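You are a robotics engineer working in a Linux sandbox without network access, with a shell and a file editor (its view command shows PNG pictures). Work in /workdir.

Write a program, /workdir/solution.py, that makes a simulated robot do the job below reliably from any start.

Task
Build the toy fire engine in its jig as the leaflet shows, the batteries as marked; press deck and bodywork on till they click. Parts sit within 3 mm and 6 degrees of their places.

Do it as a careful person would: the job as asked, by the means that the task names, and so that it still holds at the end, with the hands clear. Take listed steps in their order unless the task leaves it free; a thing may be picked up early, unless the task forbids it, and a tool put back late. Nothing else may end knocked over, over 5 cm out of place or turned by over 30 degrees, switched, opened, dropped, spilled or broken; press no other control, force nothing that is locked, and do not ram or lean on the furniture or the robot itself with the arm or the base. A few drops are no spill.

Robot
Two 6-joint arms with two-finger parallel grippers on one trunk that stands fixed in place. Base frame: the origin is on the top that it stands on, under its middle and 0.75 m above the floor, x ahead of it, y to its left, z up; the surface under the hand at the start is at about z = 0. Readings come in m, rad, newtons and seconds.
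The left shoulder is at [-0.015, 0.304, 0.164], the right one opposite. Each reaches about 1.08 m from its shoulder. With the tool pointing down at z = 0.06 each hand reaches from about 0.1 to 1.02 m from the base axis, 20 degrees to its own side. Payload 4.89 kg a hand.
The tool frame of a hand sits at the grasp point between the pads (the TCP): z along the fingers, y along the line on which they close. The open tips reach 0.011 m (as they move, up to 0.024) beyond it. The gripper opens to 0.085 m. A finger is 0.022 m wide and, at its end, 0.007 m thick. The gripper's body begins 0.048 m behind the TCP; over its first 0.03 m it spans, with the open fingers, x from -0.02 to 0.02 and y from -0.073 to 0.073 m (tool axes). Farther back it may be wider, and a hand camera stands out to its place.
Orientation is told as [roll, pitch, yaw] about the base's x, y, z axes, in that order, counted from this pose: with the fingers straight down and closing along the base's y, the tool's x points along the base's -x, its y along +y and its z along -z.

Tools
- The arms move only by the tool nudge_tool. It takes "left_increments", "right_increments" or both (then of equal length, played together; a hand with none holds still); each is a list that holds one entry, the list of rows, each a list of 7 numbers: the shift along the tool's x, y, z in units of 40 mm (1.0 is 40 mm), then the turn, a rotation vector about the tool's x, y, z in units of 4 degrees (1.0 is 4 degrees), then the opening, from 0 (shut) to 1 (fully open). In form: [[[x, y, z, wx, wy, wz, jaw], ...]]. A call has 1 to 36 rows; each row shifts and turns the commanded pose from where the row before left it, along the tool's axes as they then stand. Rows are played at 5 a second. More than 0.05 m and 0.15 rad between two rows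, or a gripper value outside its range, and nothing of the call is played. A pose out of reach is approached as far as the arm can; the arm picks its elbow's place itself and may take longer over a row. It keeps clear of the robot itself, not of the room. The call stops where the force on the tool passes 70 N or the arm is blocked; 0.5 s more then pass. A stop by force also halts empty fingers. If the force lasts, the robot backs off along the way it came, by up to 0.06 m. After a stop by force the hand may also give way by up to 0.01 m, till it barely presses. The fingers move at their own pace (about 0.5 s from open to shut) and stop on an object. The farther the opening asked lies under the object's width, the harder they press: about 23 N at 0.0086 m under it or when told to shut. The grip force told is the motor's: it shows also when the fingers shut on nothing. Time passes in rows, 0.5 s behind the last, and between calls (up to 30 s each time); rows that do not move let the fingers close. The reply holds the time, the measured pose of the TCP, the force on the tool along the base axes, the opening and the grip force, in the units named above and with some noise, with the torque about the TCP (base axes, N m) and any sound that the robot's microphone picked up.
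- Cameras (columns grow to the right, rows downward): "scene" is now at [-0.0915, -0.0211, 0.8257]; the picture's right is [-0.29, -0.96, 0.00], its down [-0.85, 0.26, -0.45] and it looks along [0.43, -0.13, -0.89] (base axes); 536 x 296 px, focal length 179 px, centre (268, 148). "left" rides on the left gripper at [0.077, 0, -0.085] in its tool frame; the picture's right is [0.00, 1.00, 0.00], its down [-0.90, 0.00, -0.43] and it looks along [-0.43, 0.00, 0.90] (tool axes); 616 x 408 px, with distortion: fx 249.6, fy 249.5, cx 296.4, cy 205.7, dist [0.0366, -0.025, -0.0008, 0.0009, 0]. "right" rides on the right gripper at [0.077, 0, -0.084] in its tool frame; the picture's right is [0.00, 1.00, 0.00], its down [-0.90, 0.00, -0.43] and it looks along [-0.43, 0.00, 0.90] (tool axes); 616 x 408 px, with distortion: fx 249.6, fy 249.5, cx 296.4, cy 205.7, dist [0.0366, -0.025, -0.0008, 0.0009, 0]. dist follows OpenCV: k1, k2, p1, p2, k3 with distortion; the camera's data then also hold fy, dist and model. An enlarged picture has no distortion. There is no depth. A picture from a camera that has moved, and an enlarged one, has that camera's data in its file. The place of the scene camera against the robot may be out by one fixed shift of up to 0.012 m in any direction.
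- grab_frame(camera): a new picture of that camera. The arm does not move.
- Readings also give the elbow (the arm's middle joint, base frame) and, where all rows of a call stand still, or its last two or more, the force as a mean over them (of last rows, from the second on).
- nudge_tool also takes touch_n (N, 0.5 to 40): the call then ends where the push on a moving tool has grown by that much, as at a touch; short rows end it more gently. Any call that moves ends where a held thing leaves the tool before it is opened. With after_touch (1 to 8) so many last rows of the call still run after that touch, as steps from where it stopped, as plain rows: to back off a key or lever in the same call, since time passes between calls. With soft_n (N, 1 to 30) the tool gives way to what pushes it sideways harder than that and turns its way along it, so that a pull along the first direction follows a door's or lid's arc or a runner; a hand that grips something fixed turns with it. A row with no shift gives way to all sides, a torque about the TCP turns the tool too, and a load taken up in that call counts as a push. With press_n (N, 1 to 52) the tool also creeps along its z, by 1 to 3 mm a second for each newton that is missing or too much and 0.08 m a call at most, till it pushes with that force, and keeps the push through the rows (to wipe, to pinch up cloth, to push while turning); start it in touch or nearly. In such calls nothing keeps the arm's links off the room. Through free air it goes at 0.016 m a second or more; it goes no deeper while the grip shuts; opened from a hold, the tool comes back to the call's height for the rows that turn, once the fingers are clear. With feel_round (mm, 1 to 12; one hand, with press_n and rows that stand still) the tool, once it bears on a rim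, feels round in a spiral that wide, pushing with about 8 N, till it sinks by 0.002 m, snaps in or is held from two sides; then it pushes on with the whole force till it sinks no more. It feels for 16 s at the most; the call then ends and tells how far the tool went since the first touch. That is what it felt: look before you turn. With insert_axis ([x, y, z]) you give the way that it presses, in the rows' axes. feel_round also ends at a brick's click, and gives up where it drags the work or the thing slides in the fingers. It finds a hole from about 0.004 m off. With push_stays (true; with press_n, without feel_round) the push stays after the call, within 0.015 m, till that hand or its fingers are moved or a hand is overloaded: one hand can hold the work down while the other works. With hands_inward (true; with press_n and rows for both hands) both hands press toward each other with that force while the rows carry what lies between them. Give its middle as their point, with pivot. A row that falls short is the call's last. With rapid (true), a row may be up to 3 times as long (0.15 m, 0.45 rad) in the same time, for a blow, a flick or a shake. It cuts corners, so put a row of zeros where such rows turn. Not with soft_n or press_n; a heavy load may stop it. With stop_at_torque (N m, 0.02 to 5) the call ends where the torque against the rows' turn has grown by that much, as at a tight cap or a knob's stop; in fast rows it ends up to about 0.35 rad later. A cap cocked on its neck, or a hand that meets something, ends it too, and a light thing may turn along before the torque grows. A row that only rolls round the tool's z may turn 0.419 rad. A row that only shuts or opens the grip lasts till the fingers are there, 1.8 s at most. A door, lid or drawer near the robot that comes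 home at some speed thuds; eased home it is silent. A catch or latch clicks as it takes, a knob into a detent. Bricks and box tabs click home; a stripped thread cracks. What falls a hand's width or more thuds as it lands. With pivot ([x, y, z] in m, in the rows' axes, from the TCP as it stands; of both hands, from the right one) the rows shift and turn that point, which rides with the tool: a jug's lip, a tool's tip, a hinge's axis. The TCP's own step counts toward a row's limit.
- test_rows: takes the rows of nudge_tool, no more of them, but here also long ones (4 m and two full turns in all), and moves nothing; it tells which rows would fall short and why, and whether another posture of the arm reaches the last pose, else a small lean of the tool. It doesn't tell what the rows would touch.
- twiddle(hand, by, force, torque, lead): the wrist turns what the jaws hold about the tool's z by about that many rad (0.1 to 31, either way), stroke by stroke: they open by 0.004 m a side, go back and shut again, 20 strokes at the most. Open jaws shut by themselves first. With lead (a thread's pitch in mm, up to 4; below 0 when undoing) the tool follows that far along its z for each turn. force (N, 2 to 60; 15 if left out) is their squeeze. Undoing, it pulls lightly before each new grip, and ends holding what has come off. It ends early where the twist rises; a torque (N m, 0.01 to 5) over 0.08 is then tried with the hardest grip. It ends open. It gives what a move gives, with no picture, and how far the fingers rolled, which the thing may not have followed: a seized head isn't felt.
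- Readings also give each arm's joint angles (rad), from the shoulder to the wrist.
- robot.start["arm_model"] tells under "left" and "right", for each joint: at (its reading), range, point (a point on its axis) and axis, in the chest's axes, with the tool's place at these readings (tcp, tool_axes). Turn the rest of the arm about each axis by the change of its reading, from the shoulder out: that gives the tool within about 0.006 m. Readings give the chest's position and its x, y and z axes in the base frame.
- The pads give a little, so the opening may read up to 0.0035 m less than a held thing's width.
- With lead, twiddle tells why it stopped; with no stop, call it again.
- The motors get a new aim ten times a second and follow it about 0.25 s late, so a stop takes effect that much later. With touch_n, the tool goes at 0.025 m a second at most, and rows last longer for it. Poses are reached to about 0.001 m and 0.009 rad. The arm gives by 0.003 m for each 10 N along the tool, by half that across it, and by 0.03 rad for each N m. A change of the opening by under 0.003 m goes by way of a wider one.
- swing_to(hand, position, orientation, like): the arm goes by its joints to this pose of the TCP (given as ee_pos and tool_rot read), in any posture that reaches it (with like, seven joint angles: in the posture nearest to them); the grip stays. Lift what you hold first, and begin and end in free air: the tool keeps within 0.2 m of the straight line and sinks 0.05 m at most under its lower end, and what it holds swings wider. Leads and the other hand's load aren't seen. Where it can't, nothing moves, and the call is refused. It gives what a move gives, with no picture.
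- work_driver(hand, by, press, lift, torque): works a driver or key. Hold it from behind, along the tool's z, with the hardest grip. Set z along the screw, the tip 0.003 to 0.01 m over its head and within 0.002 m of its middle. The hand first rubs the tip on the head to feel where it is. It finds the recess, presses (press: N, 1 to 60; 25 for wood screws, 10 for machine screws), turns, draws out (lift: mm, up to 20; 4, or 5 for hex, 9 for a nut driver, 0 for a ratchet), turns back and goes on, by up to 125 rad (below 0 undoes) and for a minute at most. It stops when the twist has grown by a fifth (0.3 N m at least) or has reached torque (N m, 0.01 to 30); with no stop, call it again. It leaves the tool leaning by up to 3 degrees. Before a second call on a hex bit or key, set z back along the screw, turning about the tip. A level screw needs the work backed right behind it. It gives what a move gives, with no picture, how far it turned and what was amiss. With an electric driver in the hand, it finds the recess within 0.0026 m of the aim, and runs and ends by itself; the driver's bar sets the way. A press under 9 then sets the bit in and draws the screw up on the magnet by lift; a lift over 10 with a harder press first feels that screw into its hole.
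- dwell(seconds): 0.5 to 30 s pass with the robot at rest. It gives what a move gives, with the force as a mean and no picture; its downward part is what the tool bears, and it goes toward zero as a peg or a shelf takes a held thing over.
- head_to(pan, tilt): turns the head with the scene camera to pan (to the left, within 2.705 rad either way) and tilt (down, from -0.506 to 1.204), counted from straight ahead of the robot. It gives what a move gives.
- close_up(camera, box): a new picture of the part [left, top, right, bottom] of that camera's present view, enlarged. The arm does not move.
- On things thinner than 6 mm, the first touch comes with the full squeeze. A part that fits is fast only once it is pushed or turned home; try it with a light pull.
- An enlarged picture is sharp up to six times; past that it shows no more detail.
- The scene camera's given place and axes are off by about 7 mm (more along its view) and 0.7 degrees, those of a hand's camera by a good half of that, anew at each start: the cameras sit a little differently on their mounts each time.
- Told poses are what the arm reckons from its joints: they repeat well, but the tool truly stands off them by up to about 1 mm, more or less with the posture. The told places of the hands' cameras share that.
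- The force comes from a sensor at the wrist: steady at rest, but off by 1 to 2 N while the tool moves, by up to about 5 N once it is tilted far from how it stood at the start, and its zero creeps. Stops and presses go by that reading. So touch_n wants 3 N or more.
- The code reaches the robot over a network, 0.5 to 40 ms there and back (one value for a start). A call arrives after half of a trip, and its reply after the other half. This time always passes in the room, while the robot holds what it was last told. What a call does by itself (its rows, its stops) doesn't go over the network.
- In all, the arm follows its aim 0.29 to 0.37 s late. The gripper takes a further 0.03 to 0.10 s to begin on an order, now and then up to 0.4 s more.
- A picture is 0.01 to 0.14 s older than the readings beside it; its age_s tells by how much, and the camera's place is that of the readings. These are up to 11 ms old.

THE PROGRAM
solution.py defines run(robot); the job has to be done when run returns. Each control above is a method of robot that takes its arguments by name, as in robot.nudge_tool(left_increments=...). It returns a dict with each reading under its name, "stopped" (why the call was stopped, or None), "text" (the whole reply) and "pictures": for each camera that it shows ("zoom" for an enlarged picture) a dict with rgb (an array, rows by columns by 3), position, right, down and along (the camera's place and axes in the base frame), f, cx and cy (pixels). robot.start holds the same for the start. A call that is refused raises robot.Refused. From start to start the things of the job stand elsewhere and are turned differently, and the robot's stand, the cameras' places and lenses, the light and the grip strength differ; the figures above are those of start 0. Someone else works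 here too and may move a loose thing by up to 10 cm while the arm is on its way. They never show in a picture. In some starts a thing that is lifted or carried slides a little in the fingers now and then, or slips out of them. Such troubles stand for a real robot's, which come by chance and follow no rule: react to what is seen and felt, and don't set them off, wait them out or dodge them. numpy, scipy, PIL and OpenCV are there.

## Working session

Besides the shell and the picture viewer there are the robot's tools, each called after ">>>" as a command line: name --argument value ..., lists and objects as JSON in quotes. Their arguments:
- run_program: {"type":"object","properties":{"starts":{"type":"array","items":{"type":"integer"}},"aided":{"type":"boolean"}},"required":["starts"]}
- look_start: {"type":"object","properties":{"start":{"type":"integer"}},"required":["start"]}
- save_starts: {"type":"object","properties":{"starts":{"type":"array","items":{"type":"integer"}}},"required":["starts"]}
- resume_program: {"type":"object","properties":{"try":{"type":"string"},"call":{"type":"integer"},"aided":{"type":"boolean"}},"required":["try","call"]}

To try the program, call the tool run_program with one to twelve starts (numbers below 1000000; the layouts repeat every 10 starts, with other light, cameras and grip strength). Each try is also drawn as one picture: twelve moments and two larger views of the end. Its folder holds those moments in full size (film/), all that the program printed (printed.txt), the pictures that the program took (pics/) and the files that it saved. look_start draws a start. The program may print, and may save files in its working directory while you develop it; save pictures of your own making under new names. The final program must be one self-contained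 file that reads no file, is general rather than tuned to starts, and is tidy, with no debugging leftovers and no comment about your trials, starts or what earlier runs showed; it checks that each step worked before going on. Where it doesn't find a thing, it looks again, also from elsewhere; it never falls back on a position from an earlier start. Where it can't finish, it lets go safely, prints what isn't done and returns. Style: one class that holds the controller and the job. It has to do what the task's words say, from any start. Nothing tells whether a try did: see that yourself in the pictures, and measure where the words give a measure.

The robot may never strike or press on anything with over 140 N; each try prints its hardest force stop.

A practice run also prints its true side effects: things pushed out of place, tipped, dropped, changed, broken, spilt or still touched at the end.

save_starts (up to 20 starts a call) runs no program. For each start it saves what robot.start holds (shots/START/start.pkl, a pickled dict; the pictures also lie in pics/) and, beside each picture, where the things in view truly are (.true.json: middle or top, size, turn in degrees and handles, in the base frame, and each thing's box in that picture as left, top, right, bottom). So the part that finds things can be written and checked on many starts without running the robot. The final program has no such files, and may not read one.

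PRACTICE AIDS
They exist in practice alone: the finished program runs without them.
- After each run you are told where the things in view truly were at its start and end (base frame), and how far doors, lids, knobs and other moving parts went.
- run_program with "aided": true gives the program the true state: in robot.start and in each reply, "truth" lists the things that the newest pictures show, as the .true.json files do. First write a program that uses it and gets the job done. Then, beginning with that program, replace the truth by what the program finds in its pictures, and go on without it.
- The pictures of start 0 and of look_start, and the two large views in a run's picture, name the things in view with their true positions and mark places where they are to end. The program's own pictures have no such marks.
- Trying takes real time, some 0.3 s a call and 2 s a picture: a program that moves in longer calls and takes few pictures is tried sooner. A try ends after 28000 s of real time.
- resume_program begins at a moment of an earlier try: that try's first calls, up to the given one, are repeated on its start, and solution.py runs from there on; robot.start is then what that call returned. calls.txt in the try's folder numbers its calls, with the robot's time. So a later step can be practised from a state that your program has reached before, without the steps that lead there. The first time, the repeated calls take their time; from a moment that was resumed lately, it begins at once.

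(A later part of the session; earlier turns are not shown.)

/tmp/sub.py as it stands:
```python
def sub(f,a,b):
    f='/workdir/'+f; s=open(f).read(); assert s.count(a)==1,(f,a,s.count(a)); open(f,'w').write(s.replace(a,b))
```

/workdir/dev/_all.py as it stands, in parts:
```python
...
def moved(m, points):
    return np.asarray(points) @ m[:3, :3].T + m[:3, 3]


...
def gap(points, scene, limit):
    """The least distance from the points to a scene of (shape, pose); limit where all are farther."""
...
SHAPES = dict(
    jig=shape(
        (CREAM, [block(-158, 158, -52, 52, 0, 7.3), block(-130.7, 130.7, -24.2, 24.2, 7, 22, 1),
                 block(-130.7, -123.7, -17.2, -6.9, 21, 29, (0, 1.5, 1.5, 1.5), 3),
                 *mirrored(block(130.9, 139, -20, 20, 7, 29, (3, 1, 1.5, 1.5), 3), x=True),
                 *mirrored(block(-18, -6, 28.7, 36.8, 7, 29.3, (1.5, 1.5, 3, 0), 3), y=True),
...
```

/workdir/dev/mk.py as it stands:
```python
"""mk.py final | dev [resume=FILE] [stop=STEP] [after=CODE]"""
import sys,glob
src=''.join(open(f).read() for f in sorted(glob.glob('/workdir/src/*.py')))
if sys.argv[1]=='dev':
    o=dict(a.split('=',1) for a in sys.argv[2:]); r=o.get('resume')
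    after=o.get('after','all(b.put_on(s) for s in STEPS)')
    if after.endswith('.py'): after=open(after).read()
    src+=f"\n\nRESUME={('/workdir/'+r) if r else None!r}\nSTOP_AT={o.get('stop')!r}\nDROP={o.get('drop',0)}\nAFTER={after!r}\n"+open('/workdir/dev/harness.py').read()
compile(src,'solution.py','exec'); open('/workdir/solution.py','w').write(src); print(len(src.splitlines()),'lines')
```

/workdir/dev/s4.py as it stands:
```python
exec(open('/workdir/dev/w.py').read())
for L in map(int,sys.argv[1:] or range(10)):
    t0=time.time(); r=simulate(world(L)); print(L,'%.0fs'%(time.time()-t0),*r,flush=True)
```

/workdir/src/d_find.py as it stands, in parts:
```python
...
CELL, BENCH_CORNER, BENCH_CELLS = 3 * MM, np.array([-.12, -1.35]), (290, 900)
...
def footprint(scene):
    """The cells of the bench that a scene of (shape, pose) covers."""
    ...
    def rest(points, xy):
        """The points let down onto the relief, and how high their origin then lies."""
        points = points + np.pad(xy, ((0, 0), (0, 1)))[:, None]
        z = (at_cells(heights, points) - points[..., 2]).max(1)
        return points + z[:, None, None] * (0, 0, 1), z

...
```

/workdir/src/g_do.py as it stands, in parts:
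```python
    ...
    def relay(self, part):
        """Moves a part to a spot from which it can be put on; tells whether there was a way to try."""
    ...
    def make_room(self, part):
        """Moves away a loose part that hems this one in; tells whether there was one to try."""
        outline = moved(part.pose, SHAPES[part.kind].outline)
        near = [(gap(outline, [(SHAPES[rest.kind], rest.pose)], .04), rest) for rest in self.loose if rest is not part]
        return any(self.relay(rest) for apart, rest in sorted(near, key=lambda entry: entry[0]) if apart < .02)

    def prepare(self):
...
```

```bash
cd /workdir; export OMP_NUM_THREADS=1 OPENBLAS_NUM_THREADS=1; pkill -f dev/rand.py; python dev/why.py 1016:tank 1050:ladder | cut -c1-620; python dev/why3.py 1016:tank 4 | cut -c1-260;  python dev/why3.py 1050:ladder 4 | cut -c1-260
```

```text
1016 tank [ 0.175 -0.482] foot 91 fixed 139 things 16
  takes 418 [(('r',), 26), (('r', 'foot'), 2), (('r', 'allows'), 18), (('l', 'limb-mast', 'foot'), 2), (('r', 'allows', 'foot'), 48), (('l', 'limb-mast', 'foot', 'idle'), 178), (('r', 'allows', 'self', 'foot'), 16), (('l', 'limb-mast', 'foot', 'limb-idle', 'idle'), 20), (('l', 'self', 'limb-mast', 'foot', 'idle'), 12)] good [('r', 56, 40), ('r', 56, 40), ('r', 56, 50), ('r', 56, 50), ('r', 56, 70), ('r', 56, 70)] 26
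1050 ladder [ 0.164 -0.499] foot 100 fixed 200 things 25
  takes 240 [(('r', 'allows'), 6), (('r', 'things'), 12), (('l', 'limb-mast', 'foot'), 14), (('r', 'allows', 'foot'), 14), (('r', 'allows', 'things'), 6), (('l', 'limb-mast', 'foot', 'idle'), 90), (('r', 'allows', 'limb-foot', 'foot'), 2), (('l', 'limb-mast', 'foot', 'limb-idle', 'idle'), 12), (('l', 'limb-mast', 'limb-foot', 'foot', 'idle'), 10)] good [] 0
[ 0.19  -0.544  0.045] tilt 50
   A3 g10/s-59@2/4 g11/s-59@2/4 A3 L g11/s-59@2/4 A4 g10/s-60@3/5 g11/s-60@3/5 A4 L g11/s-60@3/5 A5 g15/s-59@2/6 g15/s-59@2/6 A5 g15/s-59@2/6 g15/s-59@2/6 A10 g15/s-60@5/8 g15/s-60@5/8 A10 g15/s-60@5/8 g15/s-60@5/8
[ 0.19  -0.544  0.045] tilt 50
   A2 g10/s-50@1/3 g11/s-50@1/3 A2 L g11/s-50@1/3 A3 g10/s-59@2/4 g11/s-59@2/4 A3 L g11/s-59@2/4 A4 g15/s-59@2/5 g15/s-59@2/5 A4 g15/s-59@2/5 g15/s-59@2/5 A8 g15/s-60@2/7 g15/s-60@2/7 A8 g15/s-60@2/7 g15/s-60@2/7
[ 0.19  -0.546  0.051] tilt 40
   A3 g12/s-59@2/4 g12/s-59@2/4 A3 L g12/s-59@2/4 A4 g12/s-59@3/5 g12/s-59@3/5 A4 g12/s-59@3/5 g12/s-59@3/5 A5 g15/s-59@2/6 g15/s-59@2/6 A5 g15/s-59@2/6 g15/s-59@2/6 g13/s-60@10/8 g15/s-59@2/8 g15/s-59@2/8 g13/s-60@10/8 g15/s-59@2/8 g15/s-59@2/8
[ 0.19  -0.546  0.051] tilt 40
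   A2 g12/s-50@1/3 g12/s-50@1/3 A2 L g12/s-50@1/3 A3 g12/s-59@2/4 g12/s-59@2/4 A3 g12/s-59@2/4 g12/s-59@2/4 A4 g15/s-60@2/5 g15/s-60@2/5 A4 g15/s-60@2/5 g15/s-60@2/5 g13/s-60@6/7 g15/s-60@4/7 g15/s-60@4/7 g13/s-60@6/7 g15/s-60@4/7 g15/s-60@4/7
None
```

```bash
cd /workdir; export OMP_NUM_THREADS=1 OPENBLAS_NUM_THREADS=1; grep -n "^BENCH\|^CELL\|def footprint" -A3 src/d_find.py | head -40
PYTHONPATH=/tmp python - <<'EOF'
from sub import sub
sub('src/g_do.py','''        """Moves away a loose part that hems this one in; tells whether there was one to try."""
        outline = moved(part.pose, SHAPES[part.kind].outline)
        near = [(gap(outline, [(SHAPES[rest.kind], rest.pose)], .04), rest) for rest in self.loose if rest is not part]
        return any(self.relay(rest) for apart, rest in sorted(near, key=lambda entry: entry[0]) if apart < .02)
''','''        """Moves well away a loose part that hems this one in; tells whether there was one to try."""
        outline = moved(part.pose, SHAPES[part.kind].outline)
        near = [(gap(outline, [(SHAPES[rest.kind], rest.pose)], .08), rest) for rest in self.loose if rest is not part]
        taken = footprint([(SHAPES[part.kind], part.pose)])
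        self.vacant = self.vacant & (cv2.distanceTransform(np.uint8(~taken), cv2.DIST_L2, 3) * CELL > .07)
        return any(self.relay(rest) for apart, rest in sorted(near, key=lambda entry: entry[0]) if apart < .08)
''')
EOF
awk 'length>120' src/*.py; python dev/rand.py 1016 1017 1 & python dev/rand.py 1050 1051 1; wait
```

```text
30:CELL, BENCH_CORNER, BENCH_CELLS = 3 * MM, np.array([-.12, -1.35]), (290, 900)
31:BENCH = BENCH_CORNER + CELL * np.moveaxis(np.indices(BENCH_CELLS), 0, -1)
32-
33-
34-def silhouette(view, scene, colours=None):
--
81:def footprint(scene):
82-    """The cells of the bench that a scene of (shape, pose) covers."""
83-    mask = np.zeros(BENCH_CELLS, np.uint8)
84-    for body, place in scene:
1050 y-0.38 15s False | cha:R3.1/10d axl:R0.3 axl:R0.3 axl:R0.9 bat:R0.6 bat:R1.0 gea:R2.3/10d dec:R2.0/10d/s18 ree:R1.2/10d ree:L4.2/10d sea:R3.5/10d tan:R0.4 cab:R2.5/20d tur:R0.3 lig:R1.0/10d stuck ladder [([0.16, -0.5], -97)]
1016 y-0.58 77s False [cha>L3.6] | cha:R2.6 axl:R0.4 axl:R0.6 axl:R0.2 bat:R0.7 bat:R1.7/10d gea:R0.5 dec:R0.4 ree:R0.4 ree:R1.2/10d sea:R2.5/10d/g5 stuck tank [([0.17, -0.48], 85)]
```

```bash
cd /workdir; export OMP_NUM_THREADS=1 OPENBLAS_NUM_THREADS=1; PYTHONPATH=/tmp python - <<'EOF'
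from sub import sub
sub('src/g_do.py','rest.pose)], .08), rest)','rest.pose)], .05), rest)')
sub('src/g_do.py','if apart < .08)','if apart < .05)')
EOF
(python dev/s4.py 0 1 2 3 4 5 6 > /tmp/s0.txt 2>&1 &) ; python dev/s4.py 7 8 9; sleep 20; cat /tmp/s0.txt; python dev/mk.py dev
```

```text
7 34s True [sea>R3.9/20d/g2] [dec>R0.9/10d] cha:R5.0/10d/s8 axl:R0.3 axl:R0.3 axl:R0.2 bat:R1.1 [bat>R0.5] bat:R4.9/30d gea:R1.2 dec:R3.8/s9 ree:R0.2 ree:R1.8/10d sea:R0.3 tan:R1.0/10d/s15 cab:R0.5 tur:R0.8 lig:R0.3 lad:R4.3/20d/s12
8 14s True [lad>L4.4] cha:L0.7 axl:L0.3 axl:L0.3 axl:R1.8 bat:R0.5 bat:R0.3 gea:R1.6 dec:R1.6/10d ree:R0.1 ree:R0.1 sea:L4.4/10d tan:R2.0 cab:R0.2 tur:R0.3 lig:R2.1/10d/g3 lad:R0.6
9 9s True [cha>R2.4/10d/s14] cha:R0.8 axl:R0.4 axl:R0.4 axl:R0.7 bat:R0.7 bat:R1.7/10d gea:R0.3 dec:R0.1 ree:R0.4 ree:R2.1/20d sea:R1.5/10d tan:R0.1 cab:R0.7 tur:R0.5 lig:R0.3 lad:R0.6
0 10s True [dec>R3.2/20d] cha:R0.9 axl:R0.2 axl:R0.3 axl:R0.2 bat:R0.4 bat:R0.4 gea:L3.7 dec:R2.3 ree:R0.1 ree:R0.1 sea:R0.6 tan:R0.6 cab:R0.6 tur:R0.4 lig:R0.3 lad:R0.4
1 19s True [ree>R2.3/10d] [lig>R6.0/30d] cha:R0.9 axl:R0.2 axl:R0.3 axl:R0.5 bat:R0.4 bat:R0.4 gea:R1.0 dec:R0.9 ree:R0.1 ree:R0.2 sea:R0.6 tan:R0.6 cab:R0.8 tur:R0.5 lig:R0.8 lad:R0.4
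2 12s True cha:R1.4/10d/s13 axl:R0.2 axl:R0.4 axl:R0.9 bat:R0.6 bat:R1.7/10d gea:R0.7 dec:R0.7 ree:R0.3 ree:R0.9/10d sea:R1.7 tan:R0.2 cab:R0.1 tur:R1.7/10d/g5 lig:R0.3 lad:R0.1
3 28s True [ree>L6.3/30d/g5] cha:L3.3/20d axl:L0.2 axl:L0.2 axl:L1.4/15d bat:L0.3 bat:L0.5 gea:L0.2 dec:L2.1/20d ree:L0.1 ree:L1.2/10d sea:L3.8/20d tan:L0.2 cab:R3.5 tur:R0.8 lig:R0.5 lad:R0.2
2066 lines
```

```bash
sleep 15; cat /tmp/s0.txt | tail -3
```

```text
3 28s True [ree>L6.3/30d/g5] cha:L3.3/20d axl:L0.2 axl:L0.2 axl:L1.4/15d bat:L0.3 bat:L0.5 gea:L0.2 dec:L2.1/20d ree:L0.1 ree:L1.2/10d sea:L3.8/20d tan:L0.2 cab:R3.5 tur:R0.8 lig:R0.5 lad:R0.2
4 9s True cha:R0.8 axl:R0.3 axl:R0.4 axl:R0.3 bat:R0.4 bat:R0.4 gea:R0.8 dec:R0.6 ree:R0.1 ree:L3.3 sea:R2.2 tan:R1.5/10d cab:R0.5 tur:R0.4 lig:R0.2 lad:R0.4
5 9s True cha:R6.4/20d axl:R0.9 axl:L1.7 axl:L0.4 bat:L0.3 bat:L0.5 gea:L4.1/20d/g4 dec:L0.6 ree:L0.1 ree:L0.3 sea:L0.5 tan:L0.2 cab:L2.2/20d tur:L1.3/10d lig:L0.5 lad:L0.2
```

>>> run_program --starts '[160,161,162,163,164,165,166,167,168,169]' --aided true

```text
start 160: the program ran to its end; ended at 728 s after 482 calls; force stops 0; side effects: none; picture: runs/030_start160/film.png
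truly, at the start (base frame, m): chassis middle [0.155, 0.008, 0.015], turned 69.0 degrees; wheel axle middle [0.243, 0.228, 0.022], turned -3.0 degrees; wheel axle middle [0.35, 0.201, 0.022], turned -94.0 degrees; wheel axle middle [0.387, -0.299, 0.022], turned 50.0 degrees; drive gearbox middle [0.09, -0.241, 0.011], turned -31.0 degrees; penlight battery middle [0.447, -0.113, 0.012], turned 1.0 degrees; penlight battery middle [0.449, -0.159, 0.012], turned 1.0 degrees; bench seat middle [0.425, -0.448, 0.017], turned 2.0 degrees; hose reel middle [0.466, -0.288, 0.01], turned -73.0 degrees; hose reel middle [0.283, -0.052, 0.01], turned 94.0 degrees; deck middle [0.154, -0.565, 0.018], turned -4.0 degrees; cab middle [0.395, -0.755, 0.029], turned 7.0 degrees; light bar middle [0.515, -0.542, 0.008], turned -149.0 degrees; tank body middle [0.365, -0.592, 0.029], turned 88.0 degrees; turntable middle [0.456, -0.381, 0.012], turned -90.0 degrees; ladder middle [0.45, -0.59, 0.006], turned -98.0 degrees
truly, at the end (base frame, m): chassis middle [0.275, -0.28, 0.037], turned -90.0 degrees; wheel axle middle [0.275, -0.38, 0.034], turned -90.0 degrees; wheel axle middle [0.275, -0.238, 0.034], turned -90.0 degrees; wheel axle middle [0.275, -0.167, 0.034], turned 90.0 degrees; penlight battery middle [0.289, -0.203, 0.033], turned -90.0 degrees; penlight battery middle [0.261, -0.203, 0.033], turned 90.0 degrees; bench seat middle [0.275, -0.369, 0.076], turned -90.0 degrees; hose reel middle [0.26, -0.169, 0.062], turned -43.0 degrees; hose reel middle [0.289, -0.17, 0.062], turned 63.0 degrees; deck middle [0.275, -0.283, 0.049], turned -90.0 degrees; cab middle [0.275, -0.379, 0.081], turned -90.0 degrees; light bar middle [0.275, -0.392, 0.112], turned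 -90.0 degrees; tank body middle [0.275, -0.273, 0.081], turned -90.0 degrees; turntable middle [0.275, -0.223, 0.108], turned -90.0 degrees; ladder middle [0.275, -0.291, 0.116], turned -90.0 degrees; carton of ladders middle [0.65, -0.72, 0.055], turned -92.0 degrees
found axle 135 (242.7,226.1,0.0 y176.6) up [-0.0, 0.0, 1.0] err [-1.0, 1.0, 0.0] yaw -3.0 tilt 0
carry failed axle 144 ng left the tool; the commanded pose is 
pick failed battery 194
slid deck 282 [-0.7, 0.2, -0.0] [-0.0, -0.2, 0.0]
slid cab 395 [-0.2, 0.0, 0.0] [0.0, 0.1, -0.0]
pressed ladder True 1 -> 0 480
The fire engine is built.
calls 482 t 727.5 wall 1470

start 161: the program ran to its end; ended at 656 s after 449 calls; force stops 0; side effects: none; picture: runs/030_start161/film.png
truly, at the start (base frame, m): chassis middle [0.243, 0.03, 0.015], turned -92.0 degrees; wheel axle middle [0.407, 0.214, 0.022], turned 132.0 degrees; wheel axle middle [0.065, -0.119, 0.022], turned 117.0 degrees; wheel axle middle [0.164, -0.221, 0.022], turned -177.0 degrees; drive gearbox middle [0.365, -0.238, 0.011], turned -97.0 degrees; penlight battery middle [0.439, -0.085, 0.012], turned 2.0 degrees; penlight battery middle [0.441, -0.131, 0.012], turned 2.0 degrees; bench seat middle [0.164, -0.115, 0.017], turned -45.0 degrees; hose reel middle [0.321, -0.098, 0.01], turned -9.0 degrees; hose reel middle [0.342, -0.382, 0.01], turned 64.0 degrees; deck middle [0.171, -0.688, 0.018], turned -48.0 degrees; cab middle [0.353, -0.702, 0.029], turned 52.0 degrees; light bar middle [0.104, -0.288, 0.008], turned 31.0 degrees; tank body middle [0.365, -0.492, 0.029], turned 92.0 degrees; turntable middle [0.404, -0.345, 0.012], turned 131.0 degrees; ladder middle [0.48, -0.621, 0.006], turned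 -68.0 degrees
truly, at the end (base frame, m): chassis middle [0.276, -0.28, 0.037], turned -90.0 degrees; wheel axle middle [0.276, -0.238, 0.034], turned 90.0 degrees; wheel axle middle [0.276, -0.166, 0.034], turned 90.0 degrees; wheel axle middle [0.276, -0.38, 0.034], turned 90.0 degrees; drive gearbox middle [0.276, -0.309, 0.037], turned -90.0 degrees; penlight battery middle [0.29, -0.202, 0.033], turned -90.0 degrees; penlight battery middle [0.262, -0.203, 0.033], turned 90.0 degrees; bench seat middle [0.276, -0.368, 0.076], turned -90.0 degrees; hose reel middle [0.262, -0.169, 0.062], turned -39.0 degrees; hose reel middle [0.291, -0.169, 0.062], turned 34.0 degrees; deck middle [0.276, -0.283, 0.049], turned -90.0 degrees; cab middle [0.275, -0.379, 0.081], turned -90.0 degrees; light bar middle [0.275, -0.392, 0.112], turned 90.0 degrees; tank body middle [0.276, -0.273, 0.081], turned -90.0 degrees; turntable middle [0.276, -0.223, 0.108], turned -90.0 degrees; ladder middle [0.276, -0.291, 0.116], turned -90.0 degrees
pick failed reel 232
found reel 274 (263.2,-78.5,0.1 y-178.4) up [0.0, 0.0, 1.0] err [-0.0, -0.0, 0.0] yaw -7.0 tilt 0
carry failed reel 283 ng left the tool; the commanded pose is 
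slid tank 339 [0.1, 0.0, -4.7] [-0.0, 0.2, -0.0]
pressed ladder True 1 -> 0 447
The fire engine is built.
calls 449 t 655.9 wall 1369

start 162: the program ran to its end; ended at 652 s after 449 calls; force stops 0; side effects: none; picture: runs/030_start162/film.png
truly, at the start (base frame, m): chassis middle [0.112, -0.178, 0.015], turned 42.0 degrees; wheel axle middle [0.372, -0.437, 0.022], turned -143.0 degrees; wheel axle middle [0.153, -0.598, 0.022], turned 172.0 degrees; wheel axle middle [0.486, -0.217, 0.022], turned -164.0 degrees; drive gearbox middle [0.419, -0.566, 0.011], turned 105.0 degrees; penlight battery middle [0.468, -0.415, 0.012], turned -8.0 degrees; penlight battery middle [0.462, -0.461, 0.012], turned -8.0 degrees; bench seat middle [0.483, -0.734, 0.017], turned 84.0 degrees; hose reel middle [0.454, -0.314, 0.01], turned -12.0 degrees; hose reel middle [0.487, -0.838, 0.01], turned 109.0 degrees; deck middle [0.107, -0.958, 0.018], turned 85.0 degrees; cab middle [0.352, -0.983, 0.029], turned -103.0 degrees; light bar middle [0.489, -0.621, 0.008], turned 113.0 degrees; tank body middle [0.274, -0.823, 0.029], turned -123.0 degrees; turntable middle [0.353, -0.685, 0.012], turned 16.0 degrees; ladder middle [0.414, -0.833, 0.006], turned -97.0 degrees
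truly, at the end (base frame, m): chassis middle [0.275, -0.58, 0.037], turned -90.0 degrees; wheel axle middle [0.276, -0.538, 0.034], turned -90.0 degrees; wheel axle middle [0.276, -0.679, 0.034], turned -90.0 degrees; wheel axle middle [0.276, -0.466, 0.034], turned 90.0 degrees; penlight battery middle [0.29, -0.502, 0.033], turned -90.0 degrees; penlight battery middle [0.261, -0.503, 0.033], turned 90.0 degrees; hose reel middle [0.289, -0.469, 0.062], turned -41.0 degrees; hose reel middle [0.26, -0.468, 0.062], turned 169.0 degrees; deck middle [0.275, -0.583, 0.049], turned -90.0 degrees; cab middle [0.276, -0.679, 0.081], turned -90.0 degrees; light bar middle [0.276, -0.692, 0.112], turned 90.0 degrees; tank body middle [0.275, -0.573, 0.081], turned -89.0 degrees; turntable middle [0.275, -0.523, 0.108], turned -89.0 degrees; ladder middle [0.276, -0.591, 0.116], turned -89.0 degrees; leaflet middle [0.629, -0.58, 0.133], turned -90.0 degrees; battery rest middle [0.465, -0.438, 0.004], turned -98.0 degrees
45 the right upper arm leant on something, up to 9 N
found axle 92 (386.6,-409.0,0.0 y14.6) up [0.0, -0.0, 1.0] err [0.0, -1.0, 0.0] yaw 15.0 tilt 145
pick failed axle 101
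slid left battery 159 [-0.1, 0.0, 0.0] [0.0, 0.0, -0.0]
pick failed battery 173
check failed gearbox 230
pressed gearbox True 0 -> 0 236
pressed gearbox True 0 -> 0 242
slid tank 342 [0.6, 0.2, -1.6] [-0.0, -0.4, -0.2]
pressed ladder True 1 -> 0 447
The fire engine is built.
calls 449 t 651.9 wall 1355

start 163: the program ran to its end; ended at 920 s after 556 calls; force stops 0; side effects: none; picture: runs/030_start163/film.png
truly, at the start (base frame, m): chassis middle [0.262, 0.386, 0.015], turned -82.0 degrees; wheel axle middle [0.509, 0.48, 0.022], turned 18.0 degrees; wheel axle middle [0.041, 0.25, 0.022], turned -146.0 degrees; wheel axle middle [0.061, 0.125, 0.022], turned 77.0 degrees; drive gearbox middle [0.376, 0.102, 0.011], turned -89.0 degrees; penlight battery middle [0.463, 0.204, 0.012], turned 8.0 degrees; penlight battery middle [0.47, 0.158, 0.012], turned 8.0 degrees; hose reel middle [0.555, 0.275, 0.01], turned 172.0 degrees; hose reel middle [0.521, -0.338, 0.01], turned 98.0 degrees; deck middle [0.223, -0.346, 0.018], turned -106.0 degrees; cab middle [0.479, -0.456, 0.029], turned -49.0 degrees; light bar middle [0.29, -0.167, 0.008], turned -95.0 degrees; tank body middle [0.428, -0.225, 0.029], turned -79.0 degrees; turntable middle [0.192, -0.033, 0.012], turned -40.0 degrees; ladder middle [0.42, -0.1, 0.006], turned -169.0 degrees; carton of wheels middle [0.64, 0.44, 0.075], turned -89.0 degrees
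truly, at the end (base frame, m): chassis middle [0.275, 0.02, 0.037], turned -90.0 degrees; wheel axle middle [0.274, 0.061, 0.034], turned -90.0 degrees; wheel axle middle [0.274, -0.08, 0.034], turned -90.0 degrees; wheel axle middle [0.274, 0.133, 0.034], turned 90.0 degrees; drive gearbox middle [0.274, -0.01, 0.037], turned -90.0 degrees; penlight battery middle [0.289, 0.097, 0.033], turned -90.0 degrees; penlight battery middle [0.261, 0.096, 0.033], turned 90.0 degrees; bench seat middle [0.275, -0.069, 0.076], turned -90.0 degrees; hose reel middle [0.26, 0.13, 0.062], turned 172.0 degrees; hose reel middle [0.289, 0.13, 0.062], turned 128.0 degrees; deck middle [0.275, 0.017, 0.049], turned -90.0 degrees; cab middle [0.275, -0.08, 0.081], turned -90.0 degrees; light bar middle [0.275, -0.093, 0.112], turned -90.0 degrees; tank body middle [0.275, 0.027, 0.081], turned -90.0 degrees; turntable middle [0.274, 0.077, 0.108], turned -90.0 degrees; ladder middle [0.274, 0.009, 0.116], turned -91.0 degrees
put back chassis 62
found chassis 80 (268.8,322.4,0.0 y-82.7) up [-0.0, -0.0, 1.0] err [1.0, -0.0, 0.0] yaw -83.0 tilt 0
pick failed chassis 89
pick failed axle 140
slid right battery 220 [1.2, 0.4, 0.0] [0.0, -0.0, 0.0]
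pick failed reel 301
slid tank 371 [-0.8, 0.3, 0.0] [0.0, 0.6, 0.0]
464 heard: pop | stopped in row 5 (right hand): the force on the tool changed by as much as wa
set_in ladder True 460 16
pressed ladder True 2 -> 1 490
pressed ladder True 1 -> 1 498
pressed lightbar True 1 -> 1 506
pressed turntable True 1 -> 1 514
pressed cab False 1 -> 1 514
pressed tank False 1 -> 1 514
pressed deck False 1 -> 1 514
pressed deck False 1 -> 1 522
pressed ladder True 1 -> 1 530
pressed lightbar True 1 -> 1 538
pressed turntable True 1 -> 1 546
pressed cab False 1 -> 1 546
pressed tank False 1 -> 1 546
pressed deck False 1 -> 1 546
pressed deck False 1 -> 1 554
Not all parts have clicked home.
calls 556 t 919.5 wall 1829

start 164: the program ran to its end; ended at 695 s after 469 calls; force stops 0; side effects: none; picture: runs/030_start164/film.png
truly, at the start (base frame, m): chassis middle [0.179, 0.112, 0.015], turned 78.0 degrees; wheel axle middle [0.259, 0.176, 0.022], turned -12.0 degrees; wheel axle middle [0.453, 0.227, 0.022], turned -55.0 degrees; wheel axle middle [0.374, -0.092, 0.022], turned 177.0 degrees; drive gearbox middle [0.16, -0.119, 0.011], turned 85.0 degrees; penlight battery middle [0.46, -0.107, 0.012], turned -6.0 degrees; penlight battery middle [0.455, -0.153, 0.012], turned -6.0 degrees; bench seat middle [0.468, -0.616, 0.017], turned 167.0 degrees; hose reel middle [0.21, -0.262, 0.01], turned -176.0 degrees; hose reel middle [0.46, 0.018, 0.01], turned 165.0 degrees; deck middle [0.354, -0.63, 0.018], turned -84.0 degrees; cab middle [0.413, -0.356, 0.029], turned 37.0 degrees; light bar middle [0.384, -0.273, 0.008], turned -99.0 degrees; tank body middle [0.086, -0.622, 0.029], turned 111.0 degrees; turntable middle [0.446, -0.713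, 0.012], turned -110.0 degrees; ladder middle [0.488, -0.383, 0.006], turned -90.0 degrees
truly, at the end (base frame, m): chassis middle [0.275, -0.281, 0.037], turned -90.0 degrees; wheel axle middle [0.274, -0.238, 0.034], turned -89.0 degrees; wheel axle middle [0.274, -0.167, 0.034], turned -89.0 degrees; wheel axle middle [0.275, -0.381, 0.034], turned 90.0 degrees; penlight battery middle [0.287, -0.203, 0.033], turned -90.0 degrees; penlight battery middle [0.26, -0.203, 0.033], turned 90.0 degrees; hose reel middle [0.259, -0.17, 0.062], turned -176.0 degrees; hose reel middle [0.288, -0.17, 0.062], turned 135.0 degrees; deck middle [0.275, -0.284, 0.049], turned -89.0 degrees; cab middle [0.276, -0.38, 0.081], turned -89.0 degrees; light bar middle [0.276, -0.393, 0.112], turned -90.0 degrees; tank body middle [0.275, -0.274, 0.081], turned -90.0 degrees; turntable middle [0.275, -0.224, 0.108], turned -90.0 degrees; ladder middle [0.275, -0.292, 0.116], turned -90.0 degrees; carton of ladders middle [0.65, -0.72, 0.055], turned -92.0 degrees; leaflet middle [0.63, -0.27, 0.133], turned -89.0 degrees
slid middle axle 91 [-1.0, -0.2, 0.0] [0.0, 0.0, 0.0]
pick failed battery 152
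found tank 327 (183.7,-632.5,0.0 y112.6) up [0.0, -0.0, 1.0] err [0.0, 1.0, -0.0] yaw 113.0 tilt 0
pick failed tank 336
pressed ladder True 1 -> 0 467
The fire engine is built.
calls 469 t 695.2 wall 1409

start 165: the program ran to its end; ended at 748 s after 502 calls; force stops 0; side effects: none; picture: runs/030_start165/film.png
truly, at the start (base frame, m): chassis middle [0.21, 0.343, 0.015], turned 70.0 degrees; wheel axle middle [0.343, 0.608, 0.024], turned -149.0 degrees; wheel axle middle [0.461, 0.58, 0.022], turned -89.0 degrees; wheel axle middle [0.404, 0.414, 0.024], turned 6.0 degrees; drive gearbox middle [0.349, 0.257, 0.011], turned 109.0 degrees; penlight battery middle [0.433, 0.257, 0.012], turned -5.0 degrees; penlight battery middle [0.429, 0.211, 0.012], turned -5.0 degrees; bench seat middle [0.381, 0.087, 0.017], turned 38.0 degrees; hose reel middle [0.434, 0.013, 0.01], turned -74.0 degrees; hose reel middle [0.202, -0.033, 0.01], turned -51.0 degrees; deck middle [0.129, -0.143, 0.018], turned -93.0 degrees; cab middle [0.293, -0.369, 0.029], turned -83.0 degrees; light bar middle [0.188, 0.176, 0.008], turned 83.0 degrees; tank body middle [0.289, -0.166, 0.029], turned -118.0 degrees; turntable middle [0.51, -0.176, 0.012], turned 180.0 degrees; ladder middle [0.41, -0.137, 0.006], turned -72.0 degrees
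truly, at the end (base frame, m): chassis middle [0.274, 0.119, 0.037], turned -90.0 degrees; wheel axle middle [0.274, 0.161, 0.034], turned 90.0 degrees; wheel axle middle [0.275, 0.019, 0.034], turned 90.0 degrees; wheel axle middle [0.274, 0.233, 0.034], turned 90.0 degrees; bench seat middle [0.274, 0.031, 0.076], turned -90.0 degrees; hose reel middle [0.289, 0.23, 0.062], turned -36.0 degrees; hose reel middle [0.26, 0.23, 0.062], turned -51.0 degrees; deck middle [0.274, 0.116, 0.049], turned -90.0 degrees; cab middle [0.275, 0.02, 0.081], turned -90.0 degrees; light bar middle [0.275, 0.007, 0.112], turned 91.0 degrees; tank body middle [0.274, 0.126, 0.081], turned -90.0 degrees; turntable middle [0.274, 0.176, 0.108], turned -91.0 degrees; ladder middle [0.273, 0.108, 0.116], turned -91.0 degrees; carton of wheels middle [0.64, 0.54, 0.075], turned -89.0 degrees; wheel rest middle [0.364, 0.502, 0.005], turned -94.0 degrees; carton of shafts middle [0.655, 0.76, 0.045], turned -93.0 degrees
slid rear axle 85 [0.4, 0.2, -0.0] [0.0, -0.0, 0.0]
slid middle axle 109 [0.8, -0.3, 0.0] [0.0, -0.0, -0.0]
slid front axle 131 [1.7, -1.0, -0.0] [0.0, -0.1, -0.0]
slid left battery 156 [1.0, -0.2, 0.0] [-0.0, 0.1, 0.0]
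pick failed gearbox 192
slid gearbox 203 [1.2, 0.3, 0.0] [-0.0, -0.0, -0.0]
pick failed deck 217
pick failed reel 251
found reel 263 (449.4,-64.7,0.1 y139.9) up [-0.0, -0.0, 1.0] err [1.0, 1.0, 0.0] yaw -77.0 tilt 0
pick failed reel 272
slid right reel 305 [0.1, -0.1, -0.0] [0.0, 0.0, -0.0]
slid seat 327 [0.3, 0.0, -0.0] [-0.0, 0.2, -0.0]
slid seat 334 [0.2, 0.0, 0.0] [-0.0, 0.2, 0.0]
slid seat 348 [0.1, -0.0, 0.0] [0.0, 0.0, -0.0]
set_in seat True 326 25
442 heard: snap, pop | stopped in row 14 (left hand): the force on the tool changed by as much
pressed lightbar True 1 -> 1 458
pressed turntable True 1 -> 1 466
pressed cab True 1 -> 0 472
486 heard: pop
pressed ladder True 2 -> 0 500
The fire engine is built.
calls 502 t 748.2 wall 1684

start 166: the program ran to its end; ended at 673 s after 447 calls; force stops 0; side effects: none; picture: runs/030_start166/film.png
truly, at the start (base frame, m): chassis middle [0.164, -0.119, 0.015], turned 68.0 degrees; wheel axle middle [0.488, 0.113, 0.022], turned 67.0 degrees; wheel axle middle [0.22, 0.107, 0.022], turned 79.0 degrees; wheel axle middle [0.461, -0.002, 0.022], turned 170.0 degrees; drive gearbox middle [0.355, -0.168, 0.011], turned -82.0 degrees; penlight battery middle [0.467, -0.139, 0.012], turned -3.0 degrees; penlight battery middle [0.465, -0.185, 0.012], turned -3.0 degrees; bench seat middle [0.459, -0.37, 0.017], turned -60.0 degrees; hose reel middle [0.401, -0.331, 0.01], turned -103.0 degrees; hose reel middle [0.342, -0.305, 0.01], turned -19.0 degrees; deck middle [0.252, -0.614, 0.018], turned 86.0 degrees; cab middle [0.148, -0.607, 0.029], turned 67.0 degrees; light bar middle [0.48, -0.46, 0.008], turned -131.0 degrees; tank body middle [0.381, -0.585, 0.029], turned 47.0 degrees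; turntable middle [0.408, -0.459, 0.012], turned 139.0 degrees; ladder middle [0.191, -0.378, 0.006], turned 84.0 degrees
truly, at the end (base frame, m): chassis middle [0.275, -0.28, 0.037], turned -90.0 degrees; wheel axle middle [0.275, -0.166, 0.034], turned 89.0 degrees; wheel axle middle [0.275, -0.237, 0.034], turned 90.0 degrees; wheel axle middle [0.275, -0.38, 0.034], turned 90.0 degrees; drive gearbox middle [0.275, -0.308, 0.037], turned -90.0 degrees; penlight battery middle [0.29, -0.203, 0.033], turned -90.0 degrees; penlight battery middle [0.261, -0.203, 0.033], turned 90.0 degrees; bench seat middle [0.275, -0.368, 0.076], turned -90.0 degrees; hose reel middle [0.29, -0.169, 0.062], turned -73.0 degrees; hose reel middle [0.26, -0.169, 0.062], turned -19.0 degrees; deck middle [0.275, -0.283, 0.049], turned -90.0 degrees; cab middle [0.275, -0.379, 0.081], turned -90.0 degrees; light bar middle [0.275, -0.392, 0.112], turned -89.0 degrees; tank body middle [0.275, -0.273, 0.081], turned -90.0 degrees; turntable middle [0.275, -0.223, 0.108], turned -90.0 degrees; ladder middle [0.275, -0.291, 0.116], turned -90.0 degrees
pick failed battery 177
pressed ladder True 1 -> 0 445
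The fire engine is built.
calls 447 t 673.0 wall 1445

start 167: the program ran to its end; ended at 823 s after 513 calls; force stops 0; side effects: none; picture: runs/030_start167/film.png
truly, at the start (base frame, m): chassis middle [0.136, -0.215, 0.015], turned -11.0 degrees; wheel axle middle [0.201, -0.012, 0.022], turned 58.0 degrees; wheel axle middle [0.438, -0.011, 0.022], turned -118.0 degrees; wheel axle middle [0.349, -0.255, 0.024], turned -5.0 degrees; drive gearbox middle [0.478, -0.157, 0.011], turned 119.0 degrees; penlight battery middle [0.43, -0.41, 0.012], turned 24.0 degrees; penlight battery middle [0.449, -0.452, 0.012], turned 24.0 degrees; bench seat middle [0.205, -0.525, 0.017], turned -10.0 degrees; hose reel middle [0.518, -0.729, 0.01], turned 25.0 degrees; hose reel middle [0.208, -0.703, 0.01], turned 167.0 degrees; cab middle [0.395, -0.604, 0.029], turned -176.0 degrees; light bar middle [0.414, -0.33, 0.008], turned -78.0 degrees; tank body middle [0.359, -0.746, 0.029], turned -61.0 degrees; turntable middle [0.46, -0.747, 0.012], turned 69.0 degrees; ladder middle [0.278, -0.912, 0.006], turned -22.0 degrees; carton of wheels middle [0.64, -0.06, 0.075], turned -89.0 degrees
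truly, at the end (base frame, m): chassis middle [0.274, -0.481, 0.037], turned -90.0 degrees; wheel axle middle [0.274, -0.439, 0.034], turned -90.0 degrees; wheel axle middle [0.275, -0.581, 0.034], turned 90.0 degrees; wheel axle middle [0.274, -0.367, 0.034], turned -90.0 degrees; drive gearbox middle [0.274, -0.51, 0.037], turned -90.0 degrees; penlight battery middle [0.288, -0.404, 0.033], turned -90.0 degrees; penlight battery middle [0.261, -0.403, 0.033], turned 90.0 degrees; hose reel middle [0.261, -0.37, 0.062], turned 174.0 degrees; hose reel middle [0.289, -0.37, 0.062], turned -133.0 degrees; deck middle [0.274, -0.484, 0.049], turned -90.0 degrees; cab middle [0.274, -0.58, 0.081], turned -90.0 degrees; light bar middle [0.274, -0.593, 0.112], turned -90.0 degrees; tank body middle [0.274, -0.474, 0.081], turned -90.0 degrees; turntable middle [0.274, -0.424, 0.108], turned -90.0 degrees; ladder middle [0.274, -0.492, 0.116], turned -90.0 degrees; leaflet middle [0.607, -0.473, 0.133], turned -92.0 degrees
72 the right upper arm leant on something, up to 5 N
slid chassis 73 [0.5, 0.1, -1.3] [-0.0, -1.4, -0.6]
pick failed battery 178
slid seat 336 [1.5, -0.2, 0.0] [-0.0, -0.9, 0.0]
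found tank 359 (286.1,-748.9,0.0 y-66.5) up [0.0, -0.0, 1.0] err [1.0, -0.0, -0.0] yaw -66.0 tilt 0
pick failed tank 368
453 heard: snap, pop | stopped in row 13 (right hand): the force on the tool changed by as muc
pressed lightbar True 1 -> 1 469
pressed turntable True 1 -> 1 477
pressed cab True 1 -> 0 483
pressed ladder True 1 -> 0 511
The fire engine is built.
calls 513 t 822.7 wall 1628

start 168: the program ran to its end; ended at 852 s after 503 calls; force stops 0; side effects: none; picture: runs/030_start168/film.png
truly, at the start (base frame, m): chassis middle [0.165, 0.004, 0.015], turned 82.0 degrees; wheel axle middle [0.232, 0.224, 0.022], turned -89.0 degrees; wheel axle middle [0.313, -0.027, 0.024], turned 160.0 degrees; wheel axle middle [0.491, 0.124, 0.022], turned -141.0 degrees; drive gearbox middle [0.368, -0.178, 0.011], turned -76.0 degrees; penlight battery middle [0.47, -0.147, 0.012], turned 12.0 degrees; penlight battery middle [0.48, -0.192, 0.012], turned 12.0 degrees; bench seat middle [0.196, -0.243, 0.017], turned 90.0 degrees; hose reel middle [0.43, -0.33, 0.01], turned -117.0 degrees; hose reel middle [0.404, -0.084, 0.01], turned -11.0 degrees; deck middle [0.147, -0.622, 0.018], turned 134.0 degrees; light bar middle [0.355, -0.293, 0.008], turned -44.0 degrees; tank body middle [0.522, -0.508, 0.029], turned 2.0 degrees; turntable middle [0.381, -0.407, 0.012], turned 173.0 degrees; ladder middle [0.113, -0.272, 0.006], turned 112.0 degrees; leaflet middle [0.624, -0.21, 0.133], turned -91.0 degrees
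truly, at the end (base frame, m): chassis middle [0.275, -0.28, 0.037], turned -90.0 degrees; wheel axle middle [0.275, -0.165, 0.034], turned -90.0 degrees; wheel axle middle [0.274, -0.38, 0.034], turned 90.0 degrees; wheel axle middle [0.275, -0.238, 0.034], turned -90.0 degrees; drive gearbox middle [0.275, -0.308, 0.037], turned -90.0 degrees; penlight battery middle [0.29, -0.202, 0.033], turned -90.0 degrees; penlight battery middle [0.261, -0.202, 0.033], turned 90.0 degrees; bench seat middle [0.274, -0.368, 0.076], turned -90.0 degrees; hose reel middle [0.291, -0.169, 0.062], turned -86.0 degrees; hose reel middle [0.262, -0.168, 0.062], turned -12.0 degrees; deck middle [0.275, -0.283, 0.049], turned -91.0 degrees; cab middle [0.274, -0.379, 0.081], turned -90.0 degrees; light bar middle [0.274, -0.392, 0.112], turned -91.0 degrees; tank body middle [0.275, -0.273, 0.081], turned -90.0 degrees; turntable middle [0.275, -0.223, 0.108], turned -89.0 degrees; ladder middle [0.276, -0.291, 0.116], turned -90.0 degrees
pick failed ladder 62
found ladder 76 (56.1,-312.2,0.0 y116.1) up [0.0, 0.0, 1.0] err [-0.0, 0.0, -0.0] yaw 116.0 tilt 0
pick failed ladder 85
slid rear axle 136 [0.5, 0.3, -2.5] [0.1, 0.0, -0.2]
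pick failed battery 219
slid deck 287 [-1.2, -0.3, -0.0] [0.0, -0.1, 0.0]
slid seat 356 [0.4, 1.8, 0.0] [-0.3, 0.0, 0.0]
set_in turntable True 427 9
pressed turntable True 1 -> 0 450
pressed ladder True 1 -> 0 501
The fire engine is built.
calls 503 t 851.5 wall 1630

start 169: the program ran to its end; ended at 832 s after 553 calls; force stops 0; side effects: none; picture: runs/030_start169/film.png
truly, at the start (base frame, m): chassis middle [0.097, -0.224, 0.015], turned -150.0 degrees; wheel axle middle [0.309, -0.107, 0.022], turned 96.0 degrees; wheel axle middle [0.47, -0.197, 0.022], turned 60.0 degrees; wheel axle middle [0.23, -0.313, 0.022], turned -40.0 degrees; drive gearbox middle [0.386, -0.518, 0.011], turned -101.0 degrees; penlight battery middle [0.472, -0.393, 0.012], turned 3.0 degrees; penlight battery middle [0.475, -0.439, 0.012], turned 3.0 degrees; bench seat middle [0.511, -0.29, 0.017], turned 159.0 degrees; hose reel middle [0.149, -0.598, 0.01], turned -118.0 degrees; hose reel middle [0.345, -0.709, 0.01], turned -9.0 degrees; deck middle [0.255, -0.876, 0.018], turned -89.0 degrees; cab middle [0.447, -0.997, 0.029], turned 155.0 degrees; tank body middle [0.344, -0.863, 0.029], turned -90.0 degrees; turntable middle [0.479, -0.593, 0.012], turned -69.0 degrees; ladder middle [0.483, -0.866, 0.006], turned -145.0 degrees; carton of wheels middle [0.64, -0.16, 0.075], turned -89.0 degrees
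truly, at the end (base frame, m): chassis middle [0.276, -0.58, 0.037], turned -90.0 degrees; wheel axle middle [0.277, -0.537, 0.034], turned -90.0 degrees; wheel axle middle [0.276, -0.465, 0.034], turned -90.0 degrees; wheel axle middle [0.276, -0.679, 0.034], turned -90.0 degrees; drive gearbox middle [0.276, -0.609, 0.037], turned -90.0 degrees; penlight battery middle [0.29, -0.503, 0.033], turned -90.0 degrees; penlight battery middle [0.262, -0.502, 0.033], turned 90.0 degrees; bench seat middle [0.275, -0.668, 0.076], turned -90.0 degrees; hose reel middle [0.262, -0.469, 0.062], turned -58.0 degrees; hose reel middle [0.291, -0.469, 0.062], turned -30.0 degrees; deck middle [0.276, -0.583, 0.049], turned -90.0 degrees; cab middle [0.275, -0.679, 0.081], turned -90.0 degrees; light bar middle [0.275, -0.692, 0.112], turned -90.0 degrees; tank body middle [0.276, -0.573, 0.081], turned -90.0 degrees; turntable middle [0.276, -0.523, 0.108], turned -90.0 degrees; ladder middle [0.276, -0.591, 0.116], turned -90.0 degrees
found battery 159 (473.2,-392.6,5.9 y2.8) up [-0.01, 0.0, 1.0] err [-0.0, -0.0, -1.0] yaw 3.0 tilt 81
carry failed battery 168 ng left the tool; the commanded pose is 
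found reel 270 (399.1,-769.3,0.1 y141.4) up [-0.0, -0.0, 1.0] err [-0.0, 0.0, 0.0] yaw -9.0 tilt 0
pick failed reel 279
slid seat 335 [-0.4, 0.0, 0.0] [-0.0, -0.5, -0.0]
slid seat 342 [-0.8, -0.1, 0.0] [0.0, 0.0, 0.0]
set_in seat False 334 42
put back seat 376
slid tank 415 [-0.4, 0.3, -6.7] [-0.0, 0.6, -0.1]
slid ladder 506 [-0.7, -0.1, -3.7] [-0.1, 3.4, 0.1]
slid ladder 512 [0.0, -0.0, -0.1] [0.0, 0.1, 0.0]
set_in ladder True 505 10
528 heard: snap, pop | stopped in row 14 (right hand): the force on the tool changed by as muc
pressed ladder True 1 -> 1 529
pressed ladder True 1 -> 1 537
pressed lightbar True 1 -> 1 545
pressed turntable True 1 -> 0 551
The fire engine is built.
calls 553 t 831.6 wall 1793
```

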